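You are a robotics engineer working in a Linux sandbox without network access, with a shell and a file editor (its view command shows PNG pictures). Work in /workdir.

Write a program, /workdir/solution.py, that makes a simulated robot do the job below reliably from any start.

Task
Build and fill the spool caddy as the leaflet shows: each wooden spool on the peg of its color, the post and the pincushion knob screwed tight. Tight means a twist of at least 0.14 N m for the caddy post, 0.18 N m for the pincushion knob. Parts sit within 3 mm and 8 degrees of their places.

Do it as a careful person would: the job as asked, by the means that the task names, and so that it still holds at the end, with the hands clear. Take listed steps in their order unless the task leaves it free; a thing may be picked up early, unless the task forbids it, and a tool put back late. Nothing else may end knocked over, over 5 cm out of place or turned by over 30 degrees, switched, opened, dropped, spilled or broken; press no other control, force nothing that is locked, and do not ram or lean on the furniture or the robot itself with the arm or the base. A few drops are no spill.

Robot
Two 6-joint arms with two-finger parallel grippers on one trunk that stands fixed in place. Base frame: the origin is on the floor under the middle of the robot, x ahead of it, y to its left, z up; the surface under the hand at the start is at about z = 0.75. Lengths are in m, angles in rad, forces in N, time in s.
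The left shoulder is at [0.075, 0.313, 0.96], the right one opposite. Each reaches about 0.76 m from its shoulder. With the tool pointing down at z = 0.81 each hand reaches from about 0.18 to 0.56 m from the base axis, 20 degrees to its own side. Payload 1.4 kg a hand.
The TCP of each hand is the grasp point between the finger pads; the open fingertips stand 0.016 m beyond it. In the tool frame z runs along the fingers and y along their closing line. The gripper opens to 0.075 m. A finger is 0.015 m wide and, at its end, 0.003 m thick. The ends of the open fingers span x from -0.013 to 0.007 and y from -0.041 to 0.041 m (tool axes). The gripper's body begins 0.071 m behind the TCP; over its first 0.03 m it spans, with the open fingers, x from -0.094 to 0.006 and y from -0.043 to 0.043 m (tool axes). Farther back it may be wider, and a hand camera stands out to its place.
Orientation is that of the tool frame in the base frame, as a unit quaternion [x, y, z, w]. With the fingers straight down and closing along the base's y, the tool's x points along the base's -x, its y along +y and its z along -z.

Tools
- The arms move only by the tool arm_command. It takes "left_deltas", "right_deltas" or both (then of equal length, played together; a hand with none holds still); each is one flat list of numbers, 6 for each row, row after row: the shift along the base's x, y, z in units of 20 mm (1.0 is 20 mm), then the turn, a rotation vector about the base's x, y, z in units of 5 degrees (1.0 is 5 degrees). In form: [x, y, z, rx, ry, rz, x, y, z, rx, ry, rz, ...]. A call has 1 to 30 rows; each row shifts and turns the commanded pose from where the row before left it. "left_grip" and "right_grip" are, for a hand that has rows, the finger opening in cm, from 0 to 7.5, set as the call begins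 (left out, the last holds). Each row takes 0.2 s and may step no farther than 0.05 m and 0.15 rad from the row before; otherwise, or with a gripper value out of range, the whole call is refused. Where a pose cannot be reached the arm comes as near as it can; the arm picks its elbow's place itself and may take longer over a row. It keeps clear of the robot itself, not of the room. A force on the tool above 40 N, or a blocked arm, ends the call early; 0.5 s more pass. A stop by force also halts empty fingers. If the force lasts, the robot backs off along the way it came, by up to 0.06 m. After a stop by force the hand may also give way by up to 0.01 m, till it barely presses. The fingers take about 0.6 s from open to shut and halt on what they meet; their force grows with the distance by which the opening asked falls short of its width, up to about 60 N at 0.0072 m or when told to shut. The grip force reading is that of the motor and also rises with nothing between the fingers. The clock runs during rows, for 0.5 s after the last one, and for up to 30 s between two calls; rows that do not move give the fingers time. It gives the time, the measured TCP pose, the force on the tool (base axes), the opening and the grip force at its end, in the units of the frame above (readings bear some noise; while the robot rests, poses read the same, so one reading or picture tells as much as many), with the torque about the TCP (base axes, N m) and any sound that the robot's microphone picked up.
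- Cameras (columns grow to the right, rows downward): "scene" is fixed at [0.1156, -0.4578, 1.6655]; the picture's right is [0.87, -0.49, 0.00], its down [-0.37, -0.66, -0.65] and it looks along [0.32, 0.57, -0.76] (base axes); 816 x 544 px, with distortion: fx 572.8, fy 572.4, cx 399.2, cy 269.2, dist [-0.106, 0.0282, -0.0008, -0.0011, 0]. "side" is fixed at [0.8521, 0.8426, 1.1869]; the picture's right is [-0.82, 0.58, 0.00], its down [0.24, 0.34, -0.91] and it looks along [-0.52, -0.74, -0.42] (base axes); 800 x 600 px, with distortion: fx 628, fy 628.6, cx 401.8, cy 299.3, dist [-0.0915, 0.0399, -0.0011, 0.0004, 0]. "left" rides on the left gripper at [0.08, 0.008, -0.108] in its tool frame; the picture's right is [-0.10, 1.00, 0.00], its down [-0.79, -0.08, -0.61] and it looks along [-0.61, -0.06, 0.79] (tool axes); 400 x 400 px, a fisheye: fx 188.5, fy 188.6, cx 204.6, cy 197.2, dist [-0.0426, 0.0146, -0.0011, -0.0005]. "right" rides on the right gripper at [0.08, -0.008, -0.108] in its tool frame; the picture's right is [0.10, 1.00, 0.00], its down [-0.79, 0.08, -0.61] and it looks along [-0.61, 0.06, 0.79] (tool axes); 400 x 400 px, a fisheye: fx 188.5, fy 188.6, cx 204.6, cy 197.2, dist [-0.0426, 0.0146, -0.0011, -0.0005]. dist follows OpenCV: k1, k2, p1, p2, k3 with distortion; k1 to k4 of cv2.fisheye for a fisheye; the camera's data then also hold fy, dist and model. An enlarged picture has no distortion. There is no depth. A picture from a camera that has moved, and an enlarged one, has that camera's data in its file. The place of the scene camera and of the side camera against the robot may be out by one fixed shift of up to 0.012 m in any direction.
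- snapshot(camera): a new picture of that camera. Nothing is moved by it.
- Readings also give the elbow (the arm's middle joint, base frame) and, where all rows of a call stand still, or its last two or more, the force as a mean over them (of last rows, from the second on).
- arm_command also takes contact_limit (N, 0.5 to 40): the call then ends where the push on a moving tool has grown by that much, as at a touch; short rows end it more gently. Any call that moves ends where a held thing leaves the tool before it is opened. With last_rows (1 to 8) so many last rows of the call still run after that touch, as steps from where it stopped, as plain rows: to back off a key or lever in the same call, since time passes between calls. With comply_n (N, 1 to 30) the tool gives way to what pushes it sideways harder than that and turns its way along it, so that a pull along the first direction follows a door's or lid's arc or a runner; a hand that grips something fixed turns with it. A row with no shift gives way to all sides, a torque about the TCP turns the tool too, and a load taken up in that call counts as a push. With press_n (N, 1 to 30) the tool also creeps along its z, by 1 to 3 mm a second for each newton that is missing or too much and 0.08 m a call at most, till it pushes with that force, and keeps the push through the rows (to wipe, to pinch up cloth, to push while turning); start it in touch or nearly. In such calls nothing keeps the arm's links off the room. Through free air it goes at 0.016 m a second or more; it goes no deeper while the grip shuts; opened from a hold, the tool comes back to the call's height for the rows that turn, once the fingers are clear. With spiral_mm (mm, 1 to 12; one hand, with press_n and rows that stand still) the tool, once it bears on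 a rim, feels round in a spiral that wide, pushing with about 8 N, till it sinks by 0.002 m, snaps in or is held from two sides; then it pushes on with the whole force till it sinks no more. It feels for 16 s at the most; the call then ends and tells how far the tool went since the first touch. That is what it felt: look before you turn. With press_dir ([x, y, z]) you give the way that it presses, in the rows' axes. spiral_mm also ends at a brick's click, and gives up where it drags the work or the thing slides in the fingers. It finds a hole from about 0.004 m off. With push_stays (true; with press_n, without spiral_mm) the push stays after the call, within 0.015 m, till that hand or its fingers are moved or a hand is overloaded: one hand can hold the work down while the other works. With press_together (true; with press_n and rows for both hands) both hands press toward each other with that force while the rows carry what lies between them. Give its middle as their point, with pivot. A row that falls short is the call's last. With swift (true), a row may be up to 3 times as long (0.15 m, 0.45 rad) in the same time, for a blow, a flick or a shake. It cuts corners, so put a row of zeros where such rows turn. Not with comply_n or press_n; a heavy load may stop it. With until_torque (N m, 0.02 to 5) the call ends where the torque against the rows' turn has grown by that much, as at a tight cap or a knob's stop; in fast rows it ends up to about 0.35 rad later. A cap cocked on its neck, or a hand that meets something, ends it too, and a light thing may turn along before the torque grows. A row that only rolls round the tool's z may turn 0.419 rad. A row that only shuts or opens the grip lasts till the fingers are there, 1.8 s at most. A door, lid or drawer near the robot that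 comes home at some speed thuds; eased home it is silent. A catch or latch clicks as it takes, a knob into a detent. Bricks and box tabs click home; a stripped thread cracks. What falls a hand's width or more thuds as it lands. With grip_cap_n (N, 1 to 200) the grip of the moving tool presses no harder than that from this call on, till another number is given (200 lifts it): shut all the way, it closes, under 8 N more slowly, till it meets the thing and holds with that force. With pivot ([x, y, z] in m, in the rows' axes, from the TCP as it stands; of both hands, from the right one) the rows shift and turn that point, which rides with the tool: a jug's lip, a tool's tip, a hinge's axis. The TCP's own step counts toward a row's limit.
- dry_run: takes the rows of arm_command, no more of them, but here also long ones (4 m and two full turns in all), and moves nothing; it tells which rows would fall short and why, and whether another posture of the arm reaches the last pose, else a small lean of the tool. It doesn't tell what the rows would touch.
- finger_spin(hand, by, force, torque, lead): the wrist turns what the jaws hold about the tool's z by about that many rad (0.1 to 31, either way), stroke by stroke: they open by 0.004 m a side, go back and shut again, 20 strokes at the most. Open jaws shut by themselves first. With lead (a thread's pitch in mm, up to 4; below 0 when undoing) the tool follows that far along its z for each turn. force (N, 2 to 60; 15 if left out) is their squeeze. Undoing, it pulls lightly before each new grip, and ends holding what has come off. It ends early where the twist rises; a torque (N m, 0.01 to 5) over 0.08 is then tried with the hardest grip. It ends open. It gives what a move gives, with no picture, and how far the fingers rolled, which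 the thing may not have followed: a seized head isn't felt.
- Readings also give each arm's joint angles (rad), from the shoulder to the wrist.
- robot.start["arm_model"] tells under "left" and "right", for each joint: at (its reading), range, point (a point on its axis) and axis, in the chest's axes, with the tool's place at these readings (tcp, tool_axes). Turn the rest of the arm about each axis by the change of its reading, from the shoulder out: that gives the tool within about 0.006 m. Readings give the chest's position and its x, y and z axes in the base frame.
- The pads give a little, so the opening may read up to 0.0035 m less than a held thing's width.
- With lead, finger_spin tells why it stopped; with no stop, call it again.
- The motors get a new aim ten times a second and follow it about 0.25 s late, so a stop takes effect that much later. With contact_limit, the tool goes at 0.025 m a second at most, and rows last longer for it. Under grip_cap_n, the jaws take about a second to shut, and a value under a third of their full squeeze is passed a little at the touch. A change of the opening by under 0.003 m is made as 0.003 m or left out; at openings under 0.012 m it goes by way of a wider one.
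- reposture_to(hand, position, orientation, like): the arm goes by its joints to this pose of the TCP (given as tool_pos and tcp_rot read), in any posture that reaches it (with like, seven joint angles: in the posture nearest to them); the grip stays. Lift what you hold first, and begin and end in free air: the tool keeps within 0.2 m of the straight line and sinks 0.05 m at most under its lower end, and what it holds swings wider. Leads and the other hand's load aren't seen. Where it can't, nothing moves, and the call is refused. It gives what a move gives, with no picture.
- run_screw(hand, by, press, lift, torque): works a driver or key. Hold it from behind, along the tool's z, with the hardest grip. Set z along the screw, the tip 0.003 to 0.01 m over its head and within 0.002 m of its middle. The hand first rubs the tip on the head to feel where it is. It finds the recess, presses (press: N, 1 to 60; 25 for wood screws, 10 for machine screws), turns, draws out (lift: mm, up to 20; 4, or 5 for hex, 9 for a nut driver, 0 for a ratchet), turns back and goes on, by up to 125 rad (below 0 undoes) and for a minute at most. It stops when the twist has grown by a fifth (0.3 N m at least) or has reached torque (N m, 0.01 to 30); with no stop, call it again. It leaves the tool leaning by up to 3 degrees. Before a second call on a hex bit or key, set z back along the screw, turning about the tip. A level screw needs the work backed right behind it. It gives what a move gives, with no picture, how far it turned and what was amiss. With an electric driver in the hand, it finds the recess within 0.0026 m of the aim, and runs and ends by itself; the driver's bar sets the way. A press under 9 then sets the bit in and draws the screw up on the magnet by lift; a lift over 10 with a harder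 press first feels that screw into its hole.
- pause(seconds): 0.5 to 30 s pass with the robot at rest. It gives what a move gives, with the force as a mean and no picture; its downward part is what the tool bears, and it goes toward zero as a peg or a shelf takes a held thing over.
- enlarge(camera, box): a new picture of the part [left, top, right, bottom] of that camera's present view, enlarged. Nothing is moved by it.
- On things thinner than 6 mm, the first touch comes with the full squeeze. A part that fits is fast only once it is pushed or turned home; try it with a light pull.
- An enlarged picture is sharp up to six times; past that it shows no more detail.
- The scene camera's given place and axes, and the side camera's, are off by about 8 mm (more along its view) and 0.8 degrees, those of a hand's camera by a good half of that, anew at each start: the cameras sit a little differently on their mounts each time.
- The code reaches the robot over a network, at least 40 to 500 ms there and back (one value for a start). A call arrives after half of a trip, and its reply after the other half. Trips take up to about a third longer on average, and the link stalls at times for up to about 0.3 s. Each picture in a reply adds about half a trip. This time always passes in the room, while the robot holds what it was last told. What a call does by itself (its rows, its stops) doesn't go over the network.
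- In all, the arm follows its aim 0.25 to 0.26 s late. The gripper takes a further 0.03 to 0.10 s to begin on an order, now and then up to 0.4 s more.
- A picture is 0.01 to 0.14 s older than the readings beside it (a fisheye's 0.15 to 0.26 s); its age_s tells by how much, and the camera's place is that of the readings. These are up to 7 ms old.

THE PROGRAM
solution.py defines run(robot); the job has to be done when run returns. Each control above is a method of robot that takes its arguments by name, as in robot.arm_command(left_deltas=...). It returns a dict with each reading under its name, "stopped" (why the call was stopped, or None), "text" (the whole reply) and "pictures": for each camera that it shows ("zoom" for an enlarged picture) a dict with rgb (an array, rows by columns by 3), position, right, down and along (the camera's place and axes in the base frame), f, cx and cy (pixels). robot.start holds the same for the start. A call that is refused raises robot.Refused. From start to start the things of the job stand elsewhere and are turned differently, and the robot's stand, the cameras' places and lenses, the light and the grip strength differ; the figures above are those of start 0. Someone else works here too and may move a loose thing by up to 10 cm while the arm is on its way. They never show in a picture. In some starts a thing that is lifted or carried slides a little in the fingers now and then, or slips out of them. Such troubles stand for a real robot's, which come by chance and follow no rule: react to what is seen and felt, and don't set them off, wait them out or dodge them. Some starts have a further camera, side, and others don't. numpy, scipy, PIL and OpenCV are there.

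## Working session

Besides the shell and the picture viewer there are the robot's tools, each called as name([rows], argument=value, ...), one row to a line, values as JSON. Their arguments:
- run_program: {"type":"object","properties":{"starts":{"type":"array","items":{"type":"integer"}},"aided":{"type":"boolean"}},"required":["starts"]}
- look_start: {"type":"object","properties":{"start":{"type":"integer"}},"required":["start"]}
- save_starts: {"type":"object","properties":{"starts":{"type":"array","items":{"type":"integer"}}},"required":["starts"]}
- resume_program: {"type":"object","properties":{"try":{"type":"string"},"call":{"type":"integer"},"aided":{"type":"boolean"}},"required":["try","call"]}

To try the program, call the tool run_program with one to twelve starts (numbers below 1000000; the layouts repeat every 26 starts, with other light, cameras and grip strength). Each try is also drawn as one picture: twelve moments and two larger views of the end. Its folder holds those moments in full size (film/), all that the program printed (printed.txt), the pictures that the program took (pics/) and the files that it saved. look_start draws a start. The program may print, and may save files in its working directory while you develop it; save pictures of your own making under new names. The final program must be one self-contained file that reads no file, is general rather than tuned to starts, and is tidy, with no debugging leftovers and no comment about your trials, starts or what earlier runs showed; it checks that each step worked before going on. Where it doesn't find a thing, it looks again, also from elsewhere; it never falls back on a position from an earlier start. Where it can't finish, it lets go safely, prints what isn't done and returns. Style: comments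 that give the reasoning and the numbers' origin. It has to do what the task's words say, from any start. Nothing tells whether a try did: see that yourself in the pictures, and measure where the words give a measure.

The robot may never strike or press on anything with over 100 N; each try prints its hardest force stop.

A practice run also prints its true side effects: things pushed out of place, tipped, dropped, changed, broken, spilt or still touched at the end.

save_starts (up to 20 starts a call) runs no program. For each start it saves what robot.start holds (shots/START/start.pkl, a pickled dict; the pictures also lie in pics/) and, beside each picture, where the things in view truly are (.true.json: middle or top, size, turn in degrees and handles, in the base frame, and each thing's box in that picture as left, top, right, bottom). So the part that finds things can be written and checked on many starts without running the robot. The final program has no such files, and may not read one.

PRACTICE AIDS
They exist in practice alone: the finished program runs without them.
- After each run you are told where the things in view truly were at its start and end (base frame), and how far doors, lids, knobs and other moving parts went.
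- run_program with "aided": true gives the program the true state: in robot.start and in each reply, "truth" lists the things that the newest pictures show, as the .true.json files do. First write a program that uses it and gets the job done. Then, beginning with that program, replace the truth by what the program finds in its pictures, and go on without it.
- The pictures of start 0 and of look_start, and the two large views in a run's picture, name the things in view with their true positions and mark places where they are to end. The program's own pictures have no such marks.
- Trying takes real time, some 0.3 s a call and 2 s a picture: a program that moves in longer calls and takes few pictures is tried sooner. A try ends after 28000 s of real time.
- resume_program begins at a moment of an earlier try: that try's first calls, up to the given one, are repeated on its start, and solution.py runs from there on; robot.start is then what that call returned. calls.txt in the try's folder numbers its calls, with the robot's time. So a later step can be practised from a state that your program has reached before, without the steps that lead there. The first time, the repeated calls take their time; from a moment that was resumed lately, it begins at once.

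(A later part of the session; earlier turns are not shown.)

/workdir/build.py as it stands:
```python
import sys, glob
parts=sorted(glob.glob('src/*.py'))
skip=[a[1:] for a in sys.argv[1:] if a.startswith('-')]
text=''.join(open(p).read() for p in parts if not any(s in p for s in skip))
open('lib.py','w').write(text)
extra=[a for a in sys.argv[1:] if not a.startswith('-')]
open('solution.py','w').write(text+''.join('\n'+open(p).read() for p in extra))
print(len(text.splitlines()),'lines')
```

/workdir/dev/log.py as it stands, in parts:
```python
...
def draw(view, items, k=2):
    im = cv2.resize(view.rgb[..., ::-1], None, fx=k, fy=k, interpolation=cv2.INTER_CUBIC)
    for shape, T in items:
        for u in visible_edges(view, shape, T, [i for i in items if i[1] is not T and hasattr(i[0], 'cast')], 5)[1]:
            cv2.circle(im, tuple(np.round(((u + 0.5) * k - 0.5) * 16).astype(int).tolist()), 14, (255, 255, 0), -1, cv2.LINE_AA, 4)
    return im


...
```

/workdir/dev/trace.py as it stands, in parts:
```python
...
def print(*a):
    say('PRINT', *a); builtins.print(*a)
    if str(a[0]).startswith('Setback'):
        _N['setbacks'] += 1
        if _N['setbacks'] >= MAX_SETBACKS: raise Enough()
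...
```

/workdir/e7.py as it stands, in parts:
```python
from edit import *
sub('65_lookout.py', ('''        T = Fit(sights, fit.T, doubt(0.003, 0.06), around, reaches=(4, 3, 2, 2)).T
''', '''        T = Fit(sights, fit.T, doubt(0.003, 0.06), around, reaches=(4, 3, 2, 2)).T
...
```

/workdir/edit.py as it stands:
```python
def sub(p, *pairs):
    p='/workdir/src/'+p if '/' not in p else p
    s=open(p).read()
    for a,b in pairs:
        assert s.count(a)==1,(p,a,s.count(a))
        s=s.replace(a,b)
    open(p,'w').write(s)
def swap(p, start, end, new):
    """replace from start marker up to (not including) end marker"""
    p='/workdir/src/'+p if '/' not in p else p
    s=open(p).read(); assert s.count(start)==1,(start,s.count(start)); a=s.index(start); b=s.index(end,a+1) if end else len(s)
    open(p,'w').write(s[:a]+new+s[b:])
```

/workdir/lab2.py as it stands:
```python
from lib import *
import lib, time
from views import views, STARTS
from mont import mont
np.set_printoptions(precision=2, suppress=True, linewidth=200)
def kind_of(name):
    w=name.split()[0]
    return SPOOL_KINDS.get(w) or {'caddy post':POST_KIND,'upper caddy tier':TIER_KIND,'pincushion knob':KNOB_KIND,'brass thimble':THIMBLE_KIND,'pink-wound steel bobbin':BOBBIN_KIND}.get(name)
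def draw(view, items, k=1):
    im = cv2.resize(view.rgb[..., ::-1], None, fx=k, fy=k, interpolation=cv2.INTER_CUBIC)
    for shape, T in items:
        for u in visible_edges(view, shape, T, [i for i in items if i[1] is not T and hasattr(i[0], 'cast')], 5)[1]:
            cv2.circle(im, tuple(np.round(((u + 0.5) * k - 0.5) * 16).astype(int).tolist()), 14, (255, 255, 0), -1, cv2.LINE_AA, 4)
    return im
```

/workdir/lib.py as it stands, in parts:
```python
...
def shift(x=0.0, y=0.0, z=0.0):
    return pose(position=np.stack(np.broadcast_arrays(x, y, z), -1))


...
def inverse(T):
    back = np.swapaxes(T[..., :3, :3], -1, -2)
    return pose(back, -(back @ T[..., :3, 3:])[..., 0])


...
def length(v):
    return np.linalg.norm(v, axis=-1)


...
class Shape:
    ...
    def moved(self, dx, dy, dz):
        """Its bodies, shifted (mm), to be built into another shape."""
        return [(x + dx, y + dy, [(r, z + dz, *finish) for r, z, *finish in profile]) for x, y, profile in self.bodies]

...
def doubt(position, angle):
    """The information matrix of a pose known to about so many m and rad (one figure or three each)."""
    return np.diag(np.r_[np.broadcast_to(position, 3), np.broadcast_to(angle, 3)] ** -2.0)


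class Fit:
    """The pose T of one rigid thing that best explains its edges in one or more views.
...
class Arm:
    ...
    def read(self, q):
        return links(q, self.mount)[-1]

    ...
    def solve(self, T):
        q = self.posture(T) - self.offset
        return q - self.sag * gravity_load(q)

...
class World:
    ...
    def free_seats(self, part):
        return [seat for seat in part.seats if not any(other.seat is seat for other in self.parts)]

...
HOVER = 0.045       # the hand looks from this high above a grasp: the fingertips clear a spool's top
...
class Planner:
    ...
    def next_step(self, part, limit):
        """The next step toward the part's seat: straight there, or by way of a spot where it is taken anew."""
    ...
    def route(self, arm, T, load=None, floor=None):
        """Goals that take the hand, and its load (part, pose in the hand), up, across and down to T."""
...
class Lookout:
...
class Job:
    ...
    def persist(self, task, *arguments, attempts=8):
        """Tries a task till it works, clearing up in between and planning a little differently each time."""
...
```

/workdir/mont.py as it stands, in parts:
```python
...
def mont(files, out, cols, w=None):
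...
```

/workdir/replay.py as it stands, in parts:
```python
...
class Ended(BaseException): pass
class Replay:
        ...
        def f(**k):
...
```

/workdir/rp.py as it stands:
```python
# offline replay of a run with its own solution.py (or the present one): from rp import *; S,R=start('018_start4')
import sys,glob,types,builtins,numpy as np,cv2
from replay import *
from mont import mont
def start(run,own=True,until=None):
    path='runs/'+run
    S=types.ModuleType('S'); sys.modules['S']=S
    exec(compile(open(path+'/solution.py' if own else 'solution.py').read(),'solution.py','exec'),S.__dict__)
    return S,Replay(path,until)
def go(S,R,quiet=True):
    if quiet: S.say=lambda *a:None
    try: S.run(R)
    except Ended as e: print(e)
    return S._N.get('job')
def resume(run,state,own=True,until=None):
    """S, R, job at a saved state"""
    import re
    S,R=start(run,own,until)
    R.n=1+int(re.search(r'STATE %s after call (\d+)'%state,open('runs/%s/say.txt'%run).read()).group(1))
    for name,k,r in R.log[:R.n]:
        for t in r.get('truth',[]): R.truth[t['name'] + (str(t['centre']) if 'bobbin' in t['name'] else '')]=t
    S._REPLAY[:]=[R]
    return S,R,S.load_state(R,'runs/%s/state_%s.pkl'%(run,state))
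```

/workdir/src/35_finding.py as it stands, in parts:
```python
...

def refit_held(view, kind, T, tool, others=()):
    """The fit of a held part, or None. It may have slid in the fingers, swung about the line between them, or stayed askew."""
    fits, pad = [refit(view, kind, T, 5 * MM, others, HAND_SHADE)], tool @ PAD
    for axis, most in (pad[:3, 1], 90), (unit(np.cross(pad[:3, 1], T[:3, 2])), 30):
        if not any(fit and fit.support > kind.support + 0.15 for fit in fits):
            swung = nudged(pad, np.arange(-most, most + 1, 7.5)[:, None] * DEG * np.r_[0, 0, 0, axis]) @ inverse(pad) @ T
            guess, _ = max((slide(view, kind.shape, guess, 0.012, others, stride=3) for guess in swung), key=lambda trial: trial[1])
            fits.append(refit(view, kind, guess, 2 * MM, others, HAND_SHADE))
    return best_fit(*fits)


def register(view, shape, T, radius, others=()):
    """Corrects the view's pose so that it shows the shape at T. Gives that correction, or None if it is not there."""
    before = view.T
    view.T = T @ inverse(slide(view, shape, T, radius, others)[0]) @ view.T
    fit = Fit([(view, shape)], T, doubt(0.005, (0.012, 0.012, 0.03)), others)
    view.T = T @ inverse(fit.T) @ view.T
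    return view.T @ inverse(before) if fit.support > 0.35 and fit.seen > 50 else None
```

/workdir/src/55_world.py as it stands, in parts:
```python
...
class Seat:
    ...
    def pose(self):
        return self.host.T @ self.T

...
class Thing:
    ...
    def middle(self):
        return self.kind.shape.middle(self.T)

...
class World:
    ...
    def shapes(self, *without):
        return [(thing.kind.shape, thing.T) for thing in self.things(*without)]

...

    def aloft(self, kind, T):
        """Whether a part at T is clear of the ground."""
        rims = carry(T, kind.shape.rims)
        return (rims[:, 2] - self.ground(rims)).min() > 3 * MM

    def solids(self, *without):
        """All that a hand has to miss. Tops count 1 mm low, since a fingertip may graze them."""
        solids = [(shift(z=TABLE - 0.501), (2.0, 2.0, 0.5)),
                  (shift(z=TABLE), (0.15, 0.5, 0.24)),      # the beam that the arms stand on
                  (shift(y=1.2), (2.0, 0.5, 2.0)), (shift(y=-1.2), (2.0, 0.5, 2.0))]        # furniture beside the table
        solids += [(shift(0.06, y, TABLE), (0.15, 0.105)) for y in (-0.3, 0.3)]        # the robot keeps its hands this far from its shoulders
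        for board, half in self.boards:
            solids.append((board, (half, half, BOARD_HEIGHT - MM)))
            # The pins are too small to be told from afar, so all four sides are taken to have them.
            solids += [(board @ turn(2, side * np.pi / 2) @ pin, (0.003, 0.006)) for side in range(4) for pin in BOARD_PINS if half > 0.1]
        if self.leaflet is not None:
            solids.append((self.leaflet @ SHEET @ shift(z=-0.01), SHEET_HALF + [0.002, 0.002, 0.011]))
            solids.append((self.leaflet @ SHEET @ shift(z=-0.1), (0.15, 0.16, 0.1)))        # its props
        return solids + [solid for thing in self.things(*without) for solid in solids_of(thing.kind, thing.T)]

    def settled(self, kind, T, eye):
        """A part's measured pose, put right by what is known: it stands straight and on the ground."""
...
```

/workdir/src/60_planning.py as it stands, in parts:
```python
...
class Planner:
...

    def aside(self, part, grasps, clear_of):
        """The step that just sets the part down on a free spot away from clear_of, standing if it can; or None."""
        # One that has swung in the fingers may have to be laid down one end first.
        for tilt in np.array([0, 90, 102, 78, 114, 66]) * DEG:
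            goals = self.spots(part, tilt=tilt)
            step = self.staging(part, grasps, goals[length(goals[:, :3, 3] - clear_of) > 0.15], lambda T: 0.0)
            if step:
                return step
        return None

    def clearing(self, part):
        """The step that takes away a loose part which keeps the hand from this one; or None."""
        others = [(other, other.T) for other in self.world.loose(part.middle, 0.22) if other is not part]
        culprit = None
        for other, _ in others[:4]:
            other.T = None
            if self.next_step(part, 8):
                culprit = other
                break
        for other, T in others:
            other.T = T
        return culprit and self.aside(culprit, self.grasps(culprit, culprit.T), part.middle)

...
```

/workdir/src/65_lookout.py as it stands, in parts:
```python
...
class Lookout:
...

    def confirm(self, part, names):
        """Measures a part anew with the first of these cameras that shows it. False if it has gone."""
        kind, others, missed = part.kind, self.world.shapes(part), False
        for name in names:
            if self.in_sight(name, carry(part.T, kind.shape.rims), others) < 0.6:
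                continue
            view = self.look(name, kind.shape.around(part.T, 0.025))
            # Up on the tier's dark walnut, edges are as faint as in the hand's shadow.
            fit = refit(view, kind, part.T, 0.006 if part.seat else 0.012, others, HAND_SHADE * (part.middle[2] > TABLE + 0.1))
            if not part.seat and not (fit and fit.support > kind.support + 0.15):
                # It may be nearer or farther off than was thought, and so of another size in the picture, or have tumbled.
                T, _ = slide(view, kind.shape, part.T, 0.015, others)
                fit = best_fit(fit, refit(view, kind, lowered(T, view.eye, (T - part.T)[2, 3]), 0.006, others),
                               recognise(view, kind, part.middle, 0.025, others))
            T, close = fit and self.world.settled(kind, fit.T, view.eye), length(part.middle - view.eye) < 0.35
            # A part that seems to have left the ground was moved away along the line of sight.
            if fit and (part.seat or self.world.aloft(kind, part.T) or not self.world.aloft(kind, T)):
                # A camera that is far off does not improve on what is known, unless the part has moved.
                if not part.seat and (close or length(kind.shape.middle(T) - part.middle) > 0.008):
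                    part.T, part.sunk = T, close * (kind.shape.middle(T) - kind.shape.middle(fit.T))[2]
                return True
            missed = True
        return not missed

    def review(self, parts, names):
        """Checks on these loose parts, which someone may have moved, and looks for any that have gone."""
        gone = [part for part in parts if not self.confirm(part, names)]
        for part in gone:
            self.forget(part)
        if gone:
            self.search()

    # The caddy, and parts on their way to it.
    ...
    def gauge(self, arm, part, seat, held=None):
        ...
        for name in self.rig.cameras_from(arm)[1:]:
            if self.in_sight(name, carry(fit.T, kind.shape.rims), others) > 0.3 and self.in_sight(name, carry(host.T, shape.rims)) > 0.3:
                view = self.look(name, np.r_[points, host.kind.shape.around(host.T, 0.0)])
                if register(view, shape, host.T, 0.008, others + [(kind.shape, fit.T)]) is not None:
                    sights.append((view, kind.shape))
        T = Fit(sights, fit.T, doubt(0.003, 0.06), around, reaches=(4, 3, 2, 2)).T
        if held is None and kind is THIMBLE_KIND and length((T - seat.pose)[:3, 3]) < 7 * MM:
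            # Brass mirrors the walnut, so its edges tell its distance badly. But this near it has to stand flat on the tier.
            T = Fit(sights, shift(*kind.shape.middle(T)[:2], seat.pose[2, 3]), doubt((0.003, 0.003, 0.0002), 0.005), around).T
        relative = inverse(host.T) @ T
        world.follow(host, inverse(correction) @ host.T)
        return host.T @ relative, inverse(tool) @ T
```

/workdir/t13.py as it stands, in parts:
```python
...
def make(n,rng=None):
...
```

```bash
cd /workdir && export OMP_NUM_THREADS=1 && cat > t82.py <<'EOF'
# new refit_held against the logged one
from rp import *
import re,time
src=open('src/35_finding.py').read()
new=src[src.index('def refit_held('):src.index('def register(')].replace('def refit_held(','def refit_held2(')
run,state,until=sys.argv[1],sys.argv[2],int(sys.argv[3])
S,R,job=resume(run,state,until=until)
exec(new,S.__dict__)
S.say=lambda *a:None; S.print=lambda *a:None
old=S.refit_held; ims=[]
def both(view,kind,T,tool,others=()):
    a=old(view,kind,T,tool,others); t=time.process_time(); b=S.refit_held2(view,kind,T,tool,others); t=time.process_time()-t
    d=lambda f:'none' if not f else 'sup %.2f d %s swing %.1f'%(f.support,((S.inverse(tool)@f.T-S.inverse(tool)@T)[:3,3]*1e3).round(1),np.degrees(np.arccos(np.clip(f.T[:3,2]@T[:3,2],-1,1))))
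    same=bool(a)==bool(b) and (not a or np.allclose(a.T,b.T))
    if not same or not a:
        print(R.n,kind.name,d(a),'->',d(b),'%.1fs'%t,flush=True)
        ims.append(S.draw(view,[(kind.shape,b.T if b else T)],1))
    return a
S.refit_held=both
S.Lookout.survey=lambda s:None
try:
    for part in job.world.parts:
        if not part.done: job.persist(job.install,part)
except Ended as e: print(e)
if ims: mont(ims[:8],'v/p_%s.png'%run,4,400)
EOF
python3 t82.py 034_start16 survey 330; python3 t82.py 034_start21 survey 200; python3 t82.py 034_start24 survey 200; cat t13c.txt
```

```text
106 caddy post none -> sup 0.80 d [-1.8 21.4  1.5] swing 16.4 0.6s
110 caddy post none -> sup 0.78 d [-2.1 21.3  1.5] swing 16.5 0.6s
call 116: log has enlarge, program calls reposture_to
133 caddy post none -> sup 0.85 d [  0.4 -17.4  -3.3] swing 13.0 0.6s
137 caddy post none -> sup 0.78 d [  0.9 -17.7  -3.6] swing 13.0 0.6s
call 143: log has enlarge, program calls reposture_to
call 169: log has reposture_to, program calls enlarge
16 pos91:LuL0/l110,27 gre:L0 yel:L0 ora:L0 red:L0 whi:L0 pur:L0 blu:L0 tie:L0 pin:L0/l110,45 bob:L2 bob43:RuT45 R2 bob:T90 R2 thi:L1 | 71s 21s
```

```bash
cd /workdir && export OMP_NUM_THREADS=1 && sed -i 's/^S.Lookout.survey=lambda s:None/job.surveyed=True/' t82.py && python3 t82.py 034_start16 survey 420; python3 t82.py 034_start21 survey 260; python3 t82.py 034_start18 survey 260; python3 - <<'EOF'
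import cv2,numpy as np
a=[cv2.imread('v/p_034_start%d.png'%n) for n in (16,21)]
w=max(i.shape[1] for i in a)
cv2.imwrite('v/pics.png',np.vstack([np.pad(i,((0,0),(0,w-i.shape[1]),(0,0))) for i in a]))
EOF
cat t13c.txt
```

```text
106 caddy post none -> sup 0.80 d [-1.8 21.4  1.5] swing 16.4 0.6s
110 caddy post none -> sup 0.78 d [-2.1 21.3  1.5] swing 16.5 0.6s
end of log at 420
133 caddy post none -> sup 0.85 d [  0.4 -17.4  -3.3] swing 13.0 0.8s
137 caddy post none -> sup 0.78 d [  0.9 -17.7  -3.6] swing 13.0 0.6s
end of log at 260
end of log at 260
16 pos91:LuL0/l110,27 gre:L0 yel:L0 ora:L0 red:L0 whi:L0 pur:L0 blu:L0 tie:L0 pin:L0/l110,45 bob:L2 bob43:RuT45 R2 bob:T90 R2 thi:L1 | 71s 21s
18 pos91:LuL0/l110,27 gre:L0 yel:L0 ora:R0 red:L0 whi:L0 pur:L0 blu:L0 tie:L0 pin:L0/l110,45 bob:L2 bob:T90 R2 bob:T90 R2 thi:T180 R1 | 60s 20s
21 pos91:LuR0/r110,27 gre90:T90 L3 yel:L0 ora:L0 red:L0 whi:L0 pur:R1 blu60:R4 tie:R0 pin:R0/r110,45 bob:R2 bob:T45 R2 bob:T90 R2 thi:T90 R1 | 77s 22s
24 pos91:LuL0/l110,27 gre:L2 yel:L0 ora:L0 red:R0 whi:L0 pur:L0 blu:L0 tie:R0 pin:R0/l110,45 bob:T45 R2 bob:T90 R2 bob:T135 R2 thi:T45 R2 | 83s 24s
25 pos91:LfL1/l110,27 gre:L0 yel:L0 ora:L0 red:L0 whi:L0 pur:L0 blu:L0 tie:R0 pin:R0/l110,45 bob:NOWAYL2 bob:T45 R2 bob:T90 R2 thi:T180 R1 | 51s 15s
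7 pos91:LfL1/l110,27 gre:L0 yel:L0 ora:L1 red:L0 whi:L0 pur:L0 blu:L0 tie:L0 pin:R1/l110,45 bob:R2 bob:L2 bob90:RuT135 R2 thi:L1 | 80s 23s
```

View /workdir/v/pics.png

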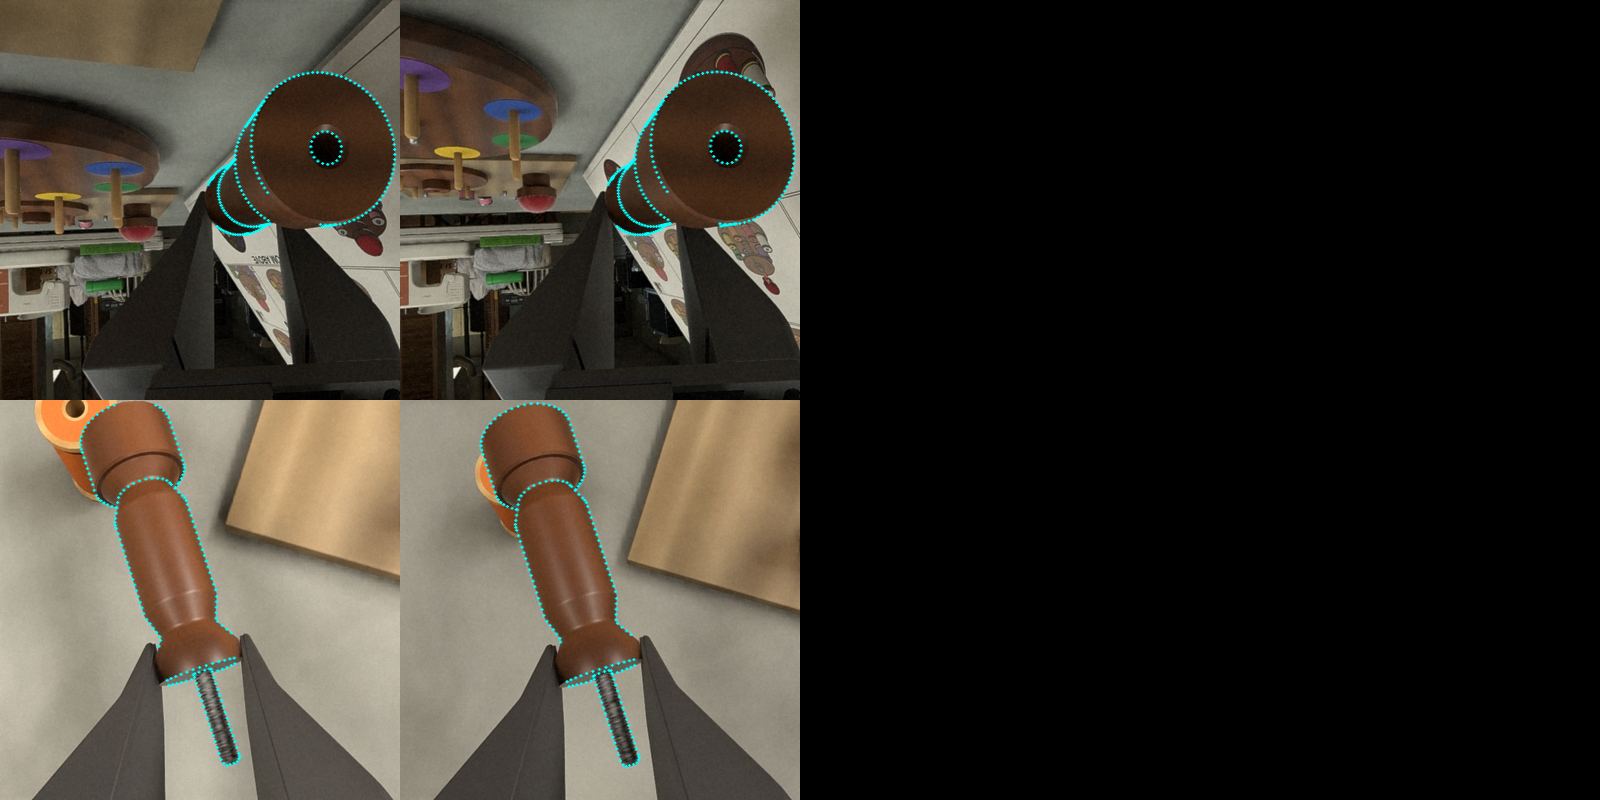

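```bash
cd /workdir && export OMP_NUM_THREADS=1 && ./sy 034 18 90 150 170; cat > t83.py <<'EOF'
from rp import *
import re,time
S,R,job=resume('034_start18','survey'); job.surveyed=True
src=open('src/60_planning.py').read()
import textwrap
new=textwrap.dedent(src[src.index('    def aside('):src.index('    def clearing(')])
exec(new,S.__dict__)
oa=S.Planner.aside
def aside(s,part,grasps,clear_of):
    t=time.time(); r=S.aside(s,part,grasps,clear_of); print('new aside',r and (r.goal.round(3),r.cost),time.time()-t); raise Ended('x')
S.Planner.aside=aside
S.say=lambda *a:None
try: job.persist(job.install,job.world.parts[0])
except Ended as e: print(e)
EOF
python3 t83.py; ./sy 034 20 820 900 170
```

```text
[123 116] search None False post [664 414 764] t91; green [450 475 779] t0; yellow [532 417 779] t0; orange [350 277 770] t0; red [536 329 779] t0; white [472 417 779] t0
[123 116] plan post [664 414 764] t91 left cost 7.68 stage [0.28 0.21] t90 pitch 54 open 75 q [0.39 1.28 -0.77 0.51 -0.82 0.85]
[130 197] hover [-2.13 -3.32 -0.01] [662 410 764] t91 ok sunk 0.9
[131 203] down err [-0.29 1.99 -2.32] F [-7.3 -1.9 2.5]
[134 207] held [-5.53 0.67 6.76] swing 10.0 open 27.7/15.0 sup 0.56
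[134 207] PRINT Setback: the caddy post sits badly in the hand.
[138 211] held [-0.11 0.1 0.34] swing 2.8 open 27.7/15.0 sup 0.74
[140 221] down err [-2.24 -0.91 -2.39] F [-3.6 -0.9 2.9]
Setback: the caddy post sits badly in the hand.
new aside (array([[-0.16,  0.64,  0.75,  0.32],
       [ 0.13,  0.77, -0.63,  0.07],
       [-0.98,  0.  , -0.21,  0.78],
       [ 0.  ,  0.  ,  0.  ,  1.  ]]), np.float64(0.17561085194278786)) 1.9586873054504395
x
[821 1412] held [0.49 -0.13 -0.64] swing 0.5 open 15.7/7.2 sup 0.66
[822 1412] gauge [-5.82 -2.3 27.7] lean [-0.46 1. 0.] + sup 0.79
[827 1420] aim 235:1.0@5 23:0.6@5 6:1.3@7 36:1.6@6 3:0.2@4 b [2.26 -2.57] s [3.37 -0.56]
[828 1420] gauge [0.5 -0.96 16.13] lean [-0.5 -0.45 0.] + sup 0.77
[835 1430] aim 6:0.5@16 2:0.7@16 6:0.5@15 2:0.5@22 2:0.7@16 2:0.5@23 2:0.4@15 b [4.75 -2.57] s [0.63 -0.56]
[837 1432] gauge [0.34 -0.03 0.16] lean [-0.41 -2.69 0.] + sup 0.46
[840 1435] inspect [-1.55 1.89 0.31] lean [6.07 -1.03 0.] + sup
[840 1435] PRINT Setback: the thimble does not sit right.
[844 1444] tier yaw rel 0.7 [] abs -34.2
[845 1444] plan thimble [526 54 867] t6 right cost 2.40 seat pitch 52 open 33 q [0.5 0.88 -0.43 0.44 0.68 -0.64]
[848 1464] GONE thimble [526 54 867] t6
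[892 1464] search None False thimble none
[892 1464] hover gone none REPLAN sunk 0.0
```

```bash
cd /workdir && export OMP_NUM_THREADS=1 && cat > e8.py <<'EOF'
from edit import *
sub('65_lookout.py', ('''            T = Fit(sights, shift(*kind.shape.middle(T)[:2], seat.pose[2, 3]), doubt((0.003, 0.003, 0.0002), 0.005), around).T
''', '''            flat = shift(*kind.shape.middle(T)[:2], seat.pose[2, 3])
            T = Fit(sights, flat, doubt((0.003, 0.003, 0.0002), 0.005), around, reaches=(6, 4, 3, 2, 2)).T
'''),
('''            T, close = fit and self.world.settled(kind, fit.T, view.eye), length(part.middle - view.eye) < 0.35
            # A part that seems to have left the ground was moved away along the line of sight.
            if fit and (part.seat or self.world.aloft(kind, part.T) or not self.world.aloft(kind, T)):
                # A camera that is far off does not improve on what is known, unless the part has moved.
                if not part.seat and (close or length(kind.shape.middle(T) - part.middle) > 0.008):
                    part.T, part.sunk = T, close * (kind.shape.middle(T) - kind.shape.middle(fit.T))[2]
                return True
            missed = True
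''', '''            missed = True
            if not fit:
                continue
            T, close = world.settled(kind, fit.T, view.eye), length(part.middle - view.eye) < 0.35
            # A part that seems to have left the ground was moved away along the line of sight.
            if part.seat or world.aloft(kind, part.T) or not world.aloft(kind, T):
                # A camera that is far off does not improve on what is known, unless the part has moved.
                if not part.seat and (close or length(kind.shape.middle(T) - part.middle) > 0.008):
                    part.T, part.sunk = T, close * (kind.shape.middle(T) - kind.shape.middle(fit.T))[2]
                return True
'''),
('''        kind, others, missed = part.kind, self.world.shapes(part), False
''', '''        world, kind, others, missed = self.world, part.kind, self.world.shapes(part), False
'''))
EOF
PYTHONPATH=. python3 e8.py && python3 build.py && cat > t84.py <<'EOF'
# new confirm beside the logged one, on the same pictures
from rp import *
import textwrap,copy
run,state,until=sys.argv[1],sys.argv[2],int(sys.argv[3]) if len(sys.argv)>3 else None
S,R,job=resume(run,state,until=until); job.surveyed=True
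src=open('src/65_lookout.py').read(); exec(textwrap.dedent(src[src.index('    def confirm('):src.index('    def review(')]),S.__dict__)
src=open('src/55_world.py').read(); exec(textwrap.dedent(src[src.index('    def aloft('):src.index('    def solids(')]),S.__dict__); S.World.aloft=S.aloft
oc=S.Lookout.confirm; cnt=[0,0]
def conf(s,part,names):
    n0,T0,s0=R.n,part.T,part.sunk; qs=[a.q for a in s.rig.arms]
    try: b=S.confirm(s,part,names)
    except Ended: b='more looks'
    Tb,nb=part.T,R.n
    R.n,part.T,part.sunk=n0,T0,s0
    for a,q in zip(s.rig.arms,qs): a.q=q
    a=oc(s,part,names); cnt[0]+=1
    if a!=b or nb!=R.n or not np.allclose(Tb,part.T): cnt[1]+=1; print(n0,part.kind.name,'old',a,R.n-n0,(part.middle*1e3).round(),'new',b,nb-n0,(part.kind.shape.middle(Tb)*1e3).round(),flush=True)
    return a
S.Lookout.confirm=conf
S.say=lambda *a:None; S.print=lambda *a:None
try:
    for part in job.world.parts:
        if not part.done: job.persist(job.install,part)
except Ended as e: print(e)
print(run,cnt)
EOF
python3 t84.py 034_start20 12 1000; grep -n "floating\|yellow" runs/034_start22/say.txt | cut -c1-160 | head -20; cat t13c.txt
```

```text
2457 lines
847 thimble old False 1 [526.  54. 867.] new True 1 [526.  54. 868.]
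908 thimble old False 1 [523.  50. 875.] new True 1 [526.  54. 868.]
968 thimble old False 1 [523.  50. 875.] new True 1 [526.  54. 868.]
end of log at 1000
034_start20 [5, 3]
5:[136 116] search None False cpu 19.01 post [629 264 768] t99; green [463 327 779] t0; yellow [524 268 779] t0; orange [474 422 770] t0; red [387 395 770] t0; 
50:[293 538] plan yellow [525 268 779] t0 left cost 0.04 seat pitch 40 open 44 q [-0.09  0.55  0.47 -0.18  0.05 -0.07] cpu 2.69
52:[303 549] plan yellow [542 261 805] t23 left cost 0.43 seat pitch 15 open 44 q [-0.09  0.94 -0.51  1.1   0.26 -1.56] cpu 2.19
55:[315 582] PRINT Setback: the fingers missed the yellow spool.
56:[346 589] search None True cpu 4.84 yellow [573 326 779] t0; orange [475 423 770] t0; red [387 397 770] t0; white [470 285 779] t0; purple [524 348 779] t0; 
57:[346 589] plan yellow [573 326 779] t0 left cost 0.31 seat pitch 40 open 44 q [ 0.09  0.7   0.21 -0.05 -0.17  0.2 ] cpu 2.09
16 pos91:LuL0/l110,27 gre:L0 yel:L0 ora:L0 red:L0 whi:L0 pur:L0 blu:L0 tie:L0 pin:L0/l110,45 bob:L2 bob43:RuT45 R2 bob:T90 R2 thi:L1 | 71s 21s
18 pos91:LuL0/l110,27 gre:L0 yel:L0 ora:R0 red:L0 whi:L0 pur:L0 blu:L0 tie:L0 pin:L0/l110,45 bob:L2 bob:T90 R2 bob:T90 R2 thi:T180 R1 | 60s 20s
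21 pos91:LuR0/r110,27 gre90:T90 L3 yel:L0 ora:L0 red:L0 whi:L0 pur:R1 blu60:R4 tie:R0 pin:R0/r110,45 bob:R2 bob:T45 R2 bob:T90 R2 thi:T90 R1 | 77s 22s
24 pos91:LuL0/l110,27 gre:L2 yel:L0 ora:L0 red:R0 whi:L0 pur:L0 blu:L0 tie:R0 pin:R0/l110,45 bob:T45 R2 bob:T90 R2 bob:T135 R2 thi:T45 R2 | 83s 24s
25 pos91:LfL1/l110,27 gre:L0 yel:L0 ora:L0 red:L0 whi:L0 pur:L0 blu:L0 tie:R0 pin:R0/l110,45 bob:NOWAYL2 bob:T45 R2 bob:T90 R2 thi:T180 R1 | 51s 15s
7 pos91:LfL1/l110,27 gre:L0 yel:L0 ora:L1 red:L0 whi:L0 pur:L0 blu:L0 tie:L0 pin:R1/l110,45 bob:R2 bob:L2 bob90:RuT135 R2 thi:L1 | 80s 23s
12 pos91:LfL1/l110,27 gre:L1 yel:L0 ora:L0 red:L0 whi:L0 pur:L0 blu:L0 tie:L0 pin:L0/l110,45 bob90:RfL2 bob:T135 L2 bob:T90 L2 thi:T135 L2 | 83s 25s
```

```bash
cd /workdir && export OMP_NUM_THREADS=1 && python3 t84.py 034_start22 1 400; python3 t84.py 034_start16 survey 500;  python3 t84.py 034_start25 9 ; cat t13c.txt | tail -n +8
```

```text
295 yellow spool old True 3 [542. 261. 805.] new False 4 [525. 268. 779.]
end of log at 400
034_start22 [33, 1]
118 caddy post old True 1 [638. 278. 772.] new False 4 [625. 283. 762.]
123 orange spool old True 1 [644. 410. 774.] new False 4 [623. 399. 779.]
end of log at 500
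034_start16 [68, 2]
034_start25 [13, 0]
20 pos91:LfR1/l110,27 gre:L0 yel:L0 ora:L0 red:L0 whi:L0 pur90:L2 blu:L0 tie:R0 pin:R1/l110,45 bob:L2 bob:T45 R2 bob39:RuT90 R2 thi:T180 R1 | 71s 17s
22 pos99:LfL1/l110,27 gre:L1 yel:L0 ora:L0 red:L0 whi:L0 pur:L0 blu90:T180 L2 tie:L0 pin:R0/l110,45 bob90:R3 bob:T45 R2 bob:T180 R2 thi:R2 | 55s 15s
0 pos87:L3/l110,27 gre:L0 yel:L0 ora:L0 red:L0 whi:L0 pur90:L3 blu:L0 tie:R0 pin:R0/l110,45 bob:NOWAYL2 bob:T45 R2 bob:T90 R2 thi:T180 R1 | 35s 3s
1 pos91:L2/l110,27 gre:L0 yel:L0 ora:L0 red58:L1 whi:L0 pur:L0 blu:L0 tie:L0 pin:L0/l110,45 bob:L2 bob:T45 R2 bob:T90 R2 thi:T180 R1 | 36s 3s
2 pos91:LuL0/l110,27 gre:L2 yel:L0 ora:L0 red:R0 whi:L0 pur:L0 blu62:T135 L7 tie:L0 pin:R0/l110,45 bob:L2 bob:R2 bob:T90 R2 thi:T90 R2 | 62s 22s
3 pos91:LfL1/l110,27 gre90:T90 L2 yel:L0 ora:LuL0 red:L0 whi:L0 pur:L1 blu:R0 tie:R0 pin:L0/l110,45 bob:R2 bob:T90 R2 bob:T90 R2 thi:T45 R2 | 98s 23s
```

```bash
cd /workdir && export OMP_NUM_THREADS=1 && grep -c NOWAY t13a.txt t13b.txt; grep "^0 \|^25 " t13a.txt t13b.txt | cut -c1-220; grep -l "no clear way" runs/03*/say.txt; cat > t85.py <<'EOF'
from t13 import *
for n in (0,25):
    w,arms=make(n); P=Planner(w,arms)
    for p in w.parts[:10]:
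        p.seat=w.free_seats(p)[0]; p.T=p.seat.pose; p.tight=True
    p=w.parts[10]
    s=P.next_step(p,4); arm=s.grasp.arm
    print(n,arm.name,s.cost,s.spin,p.middle,s.goal[:3,3],'q',arm.solve(s.grasp.tool),arm.solve(s.goal@inverse(s.grasp.held)))
    try:
        arm.goal=P.route(arm,shift(z=HOVER)@s.grasp.tool)[-1]; print('ok1')
        arm.goal=P.route(arm,shift(z=(s.seat.peg if s.seat else 0)+0.012)@s.goal@inverse(s.grasp.held),(p,s.grasp.held))[-1]; print('ok2')
    except Trouble as e: print(e)
EOF
python3 t85.py
```

```text
t13a.txt:2
t13b.txt:0
t13a.txt:0 pos87:L3/l110,27 gre:L0 yel:L0 ora:L0 red:L0 whi:L0 pur90:L3 blu:L0 tie:R0 pin:R0/l110,45 bob:NOWAYL2 bob:T45 R2 bob:T90 R2 thi:T180 R1 | 33s 3s
runs/030_start15/say.txt
runs/033_start41/say.txt
0 left 1.9411778079596749 0.0 [ 0.45 -0.23  0.76] [0.5  0.12 0.86] q [-0.95  1.24 -0.68  0.16  0.05 -0.05] [-0.25  0.4   0.36  0.06 -0.46  0.46]
ok1
ok2
25 left 1.7605840344548942 0.0 [ 0.47 -0.2   0.76] [0.49 0.12 0.86] q [-0.9   1.19 -0.62  0.19  0.02 -0.02] [-0.32  0.33  0.44  0.03 -0.27  0.27]
ok1
ok2
```

```bash
cd /workdir && export OMP_NUM_THREADS=1 && python3 fake.py 16 21; cat t13c.txt | tail -n +14
```

```text
The caddy is built and filled.
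16 clock 656 calls 258 cpu 75
The caddy is built and filled.
21 clock 660 calls 253 cpu 74
4 pos91:L1/l110,27 gre:L2 yel:L0 ora:L0 red:L0 whi:L0 pur:L0 blu:L0 tie:L0 pin:RuR0/l110,45 bob:T45 R2 bob:T90 R2 bob:T90 R2 thi:T90 R1 | 49s 11s
5 pos91:LfR1/l110,27 gre:L2 yel:L0 ora:L0 red90:L1 whi:L0 pur:L0 blu:L0 tie:L0 pin:R0/l110,45 bob:L2 bob:T45 R2 bob:T90 R2 thi:T180 R2 | 55s 18s
6 pos91:L3/l110,27 gre:L0 yel:L0 ora:L0 red:L0 whi:L0 pur90:L2 blu:L1 tie:R0 pin:R2/l110,45 bob:NOWAYL2 bob:T45 R2 bob:T90 R2 thi:T180 R1 | 34s 3s
8 pos91:L3/l110,27 gre:L1 yel:L0 ora:L0 red:L0 whi:L0 pur:L0 blu:L3 tie:L0 pin:L0/l110,45 bob90:T45 T45 R3 bob:T90 R2 bob:T90 R2 thi:T45 R2 | 47s 9s
```

```bash
cd /workdir && cp -r src bak/src_c17a && python3 build.py dev/log.py dev/trace.py dev/opt2.py && python3 -c "import ast;ast.parse(open('solution.py').read())" && tail -3 solution.py
```

```text
2457 lines
    if not r: say('  NOT SEATED', short(part))

MAX_SETBACKS, MAX_CLOCK = 16, 3600
```

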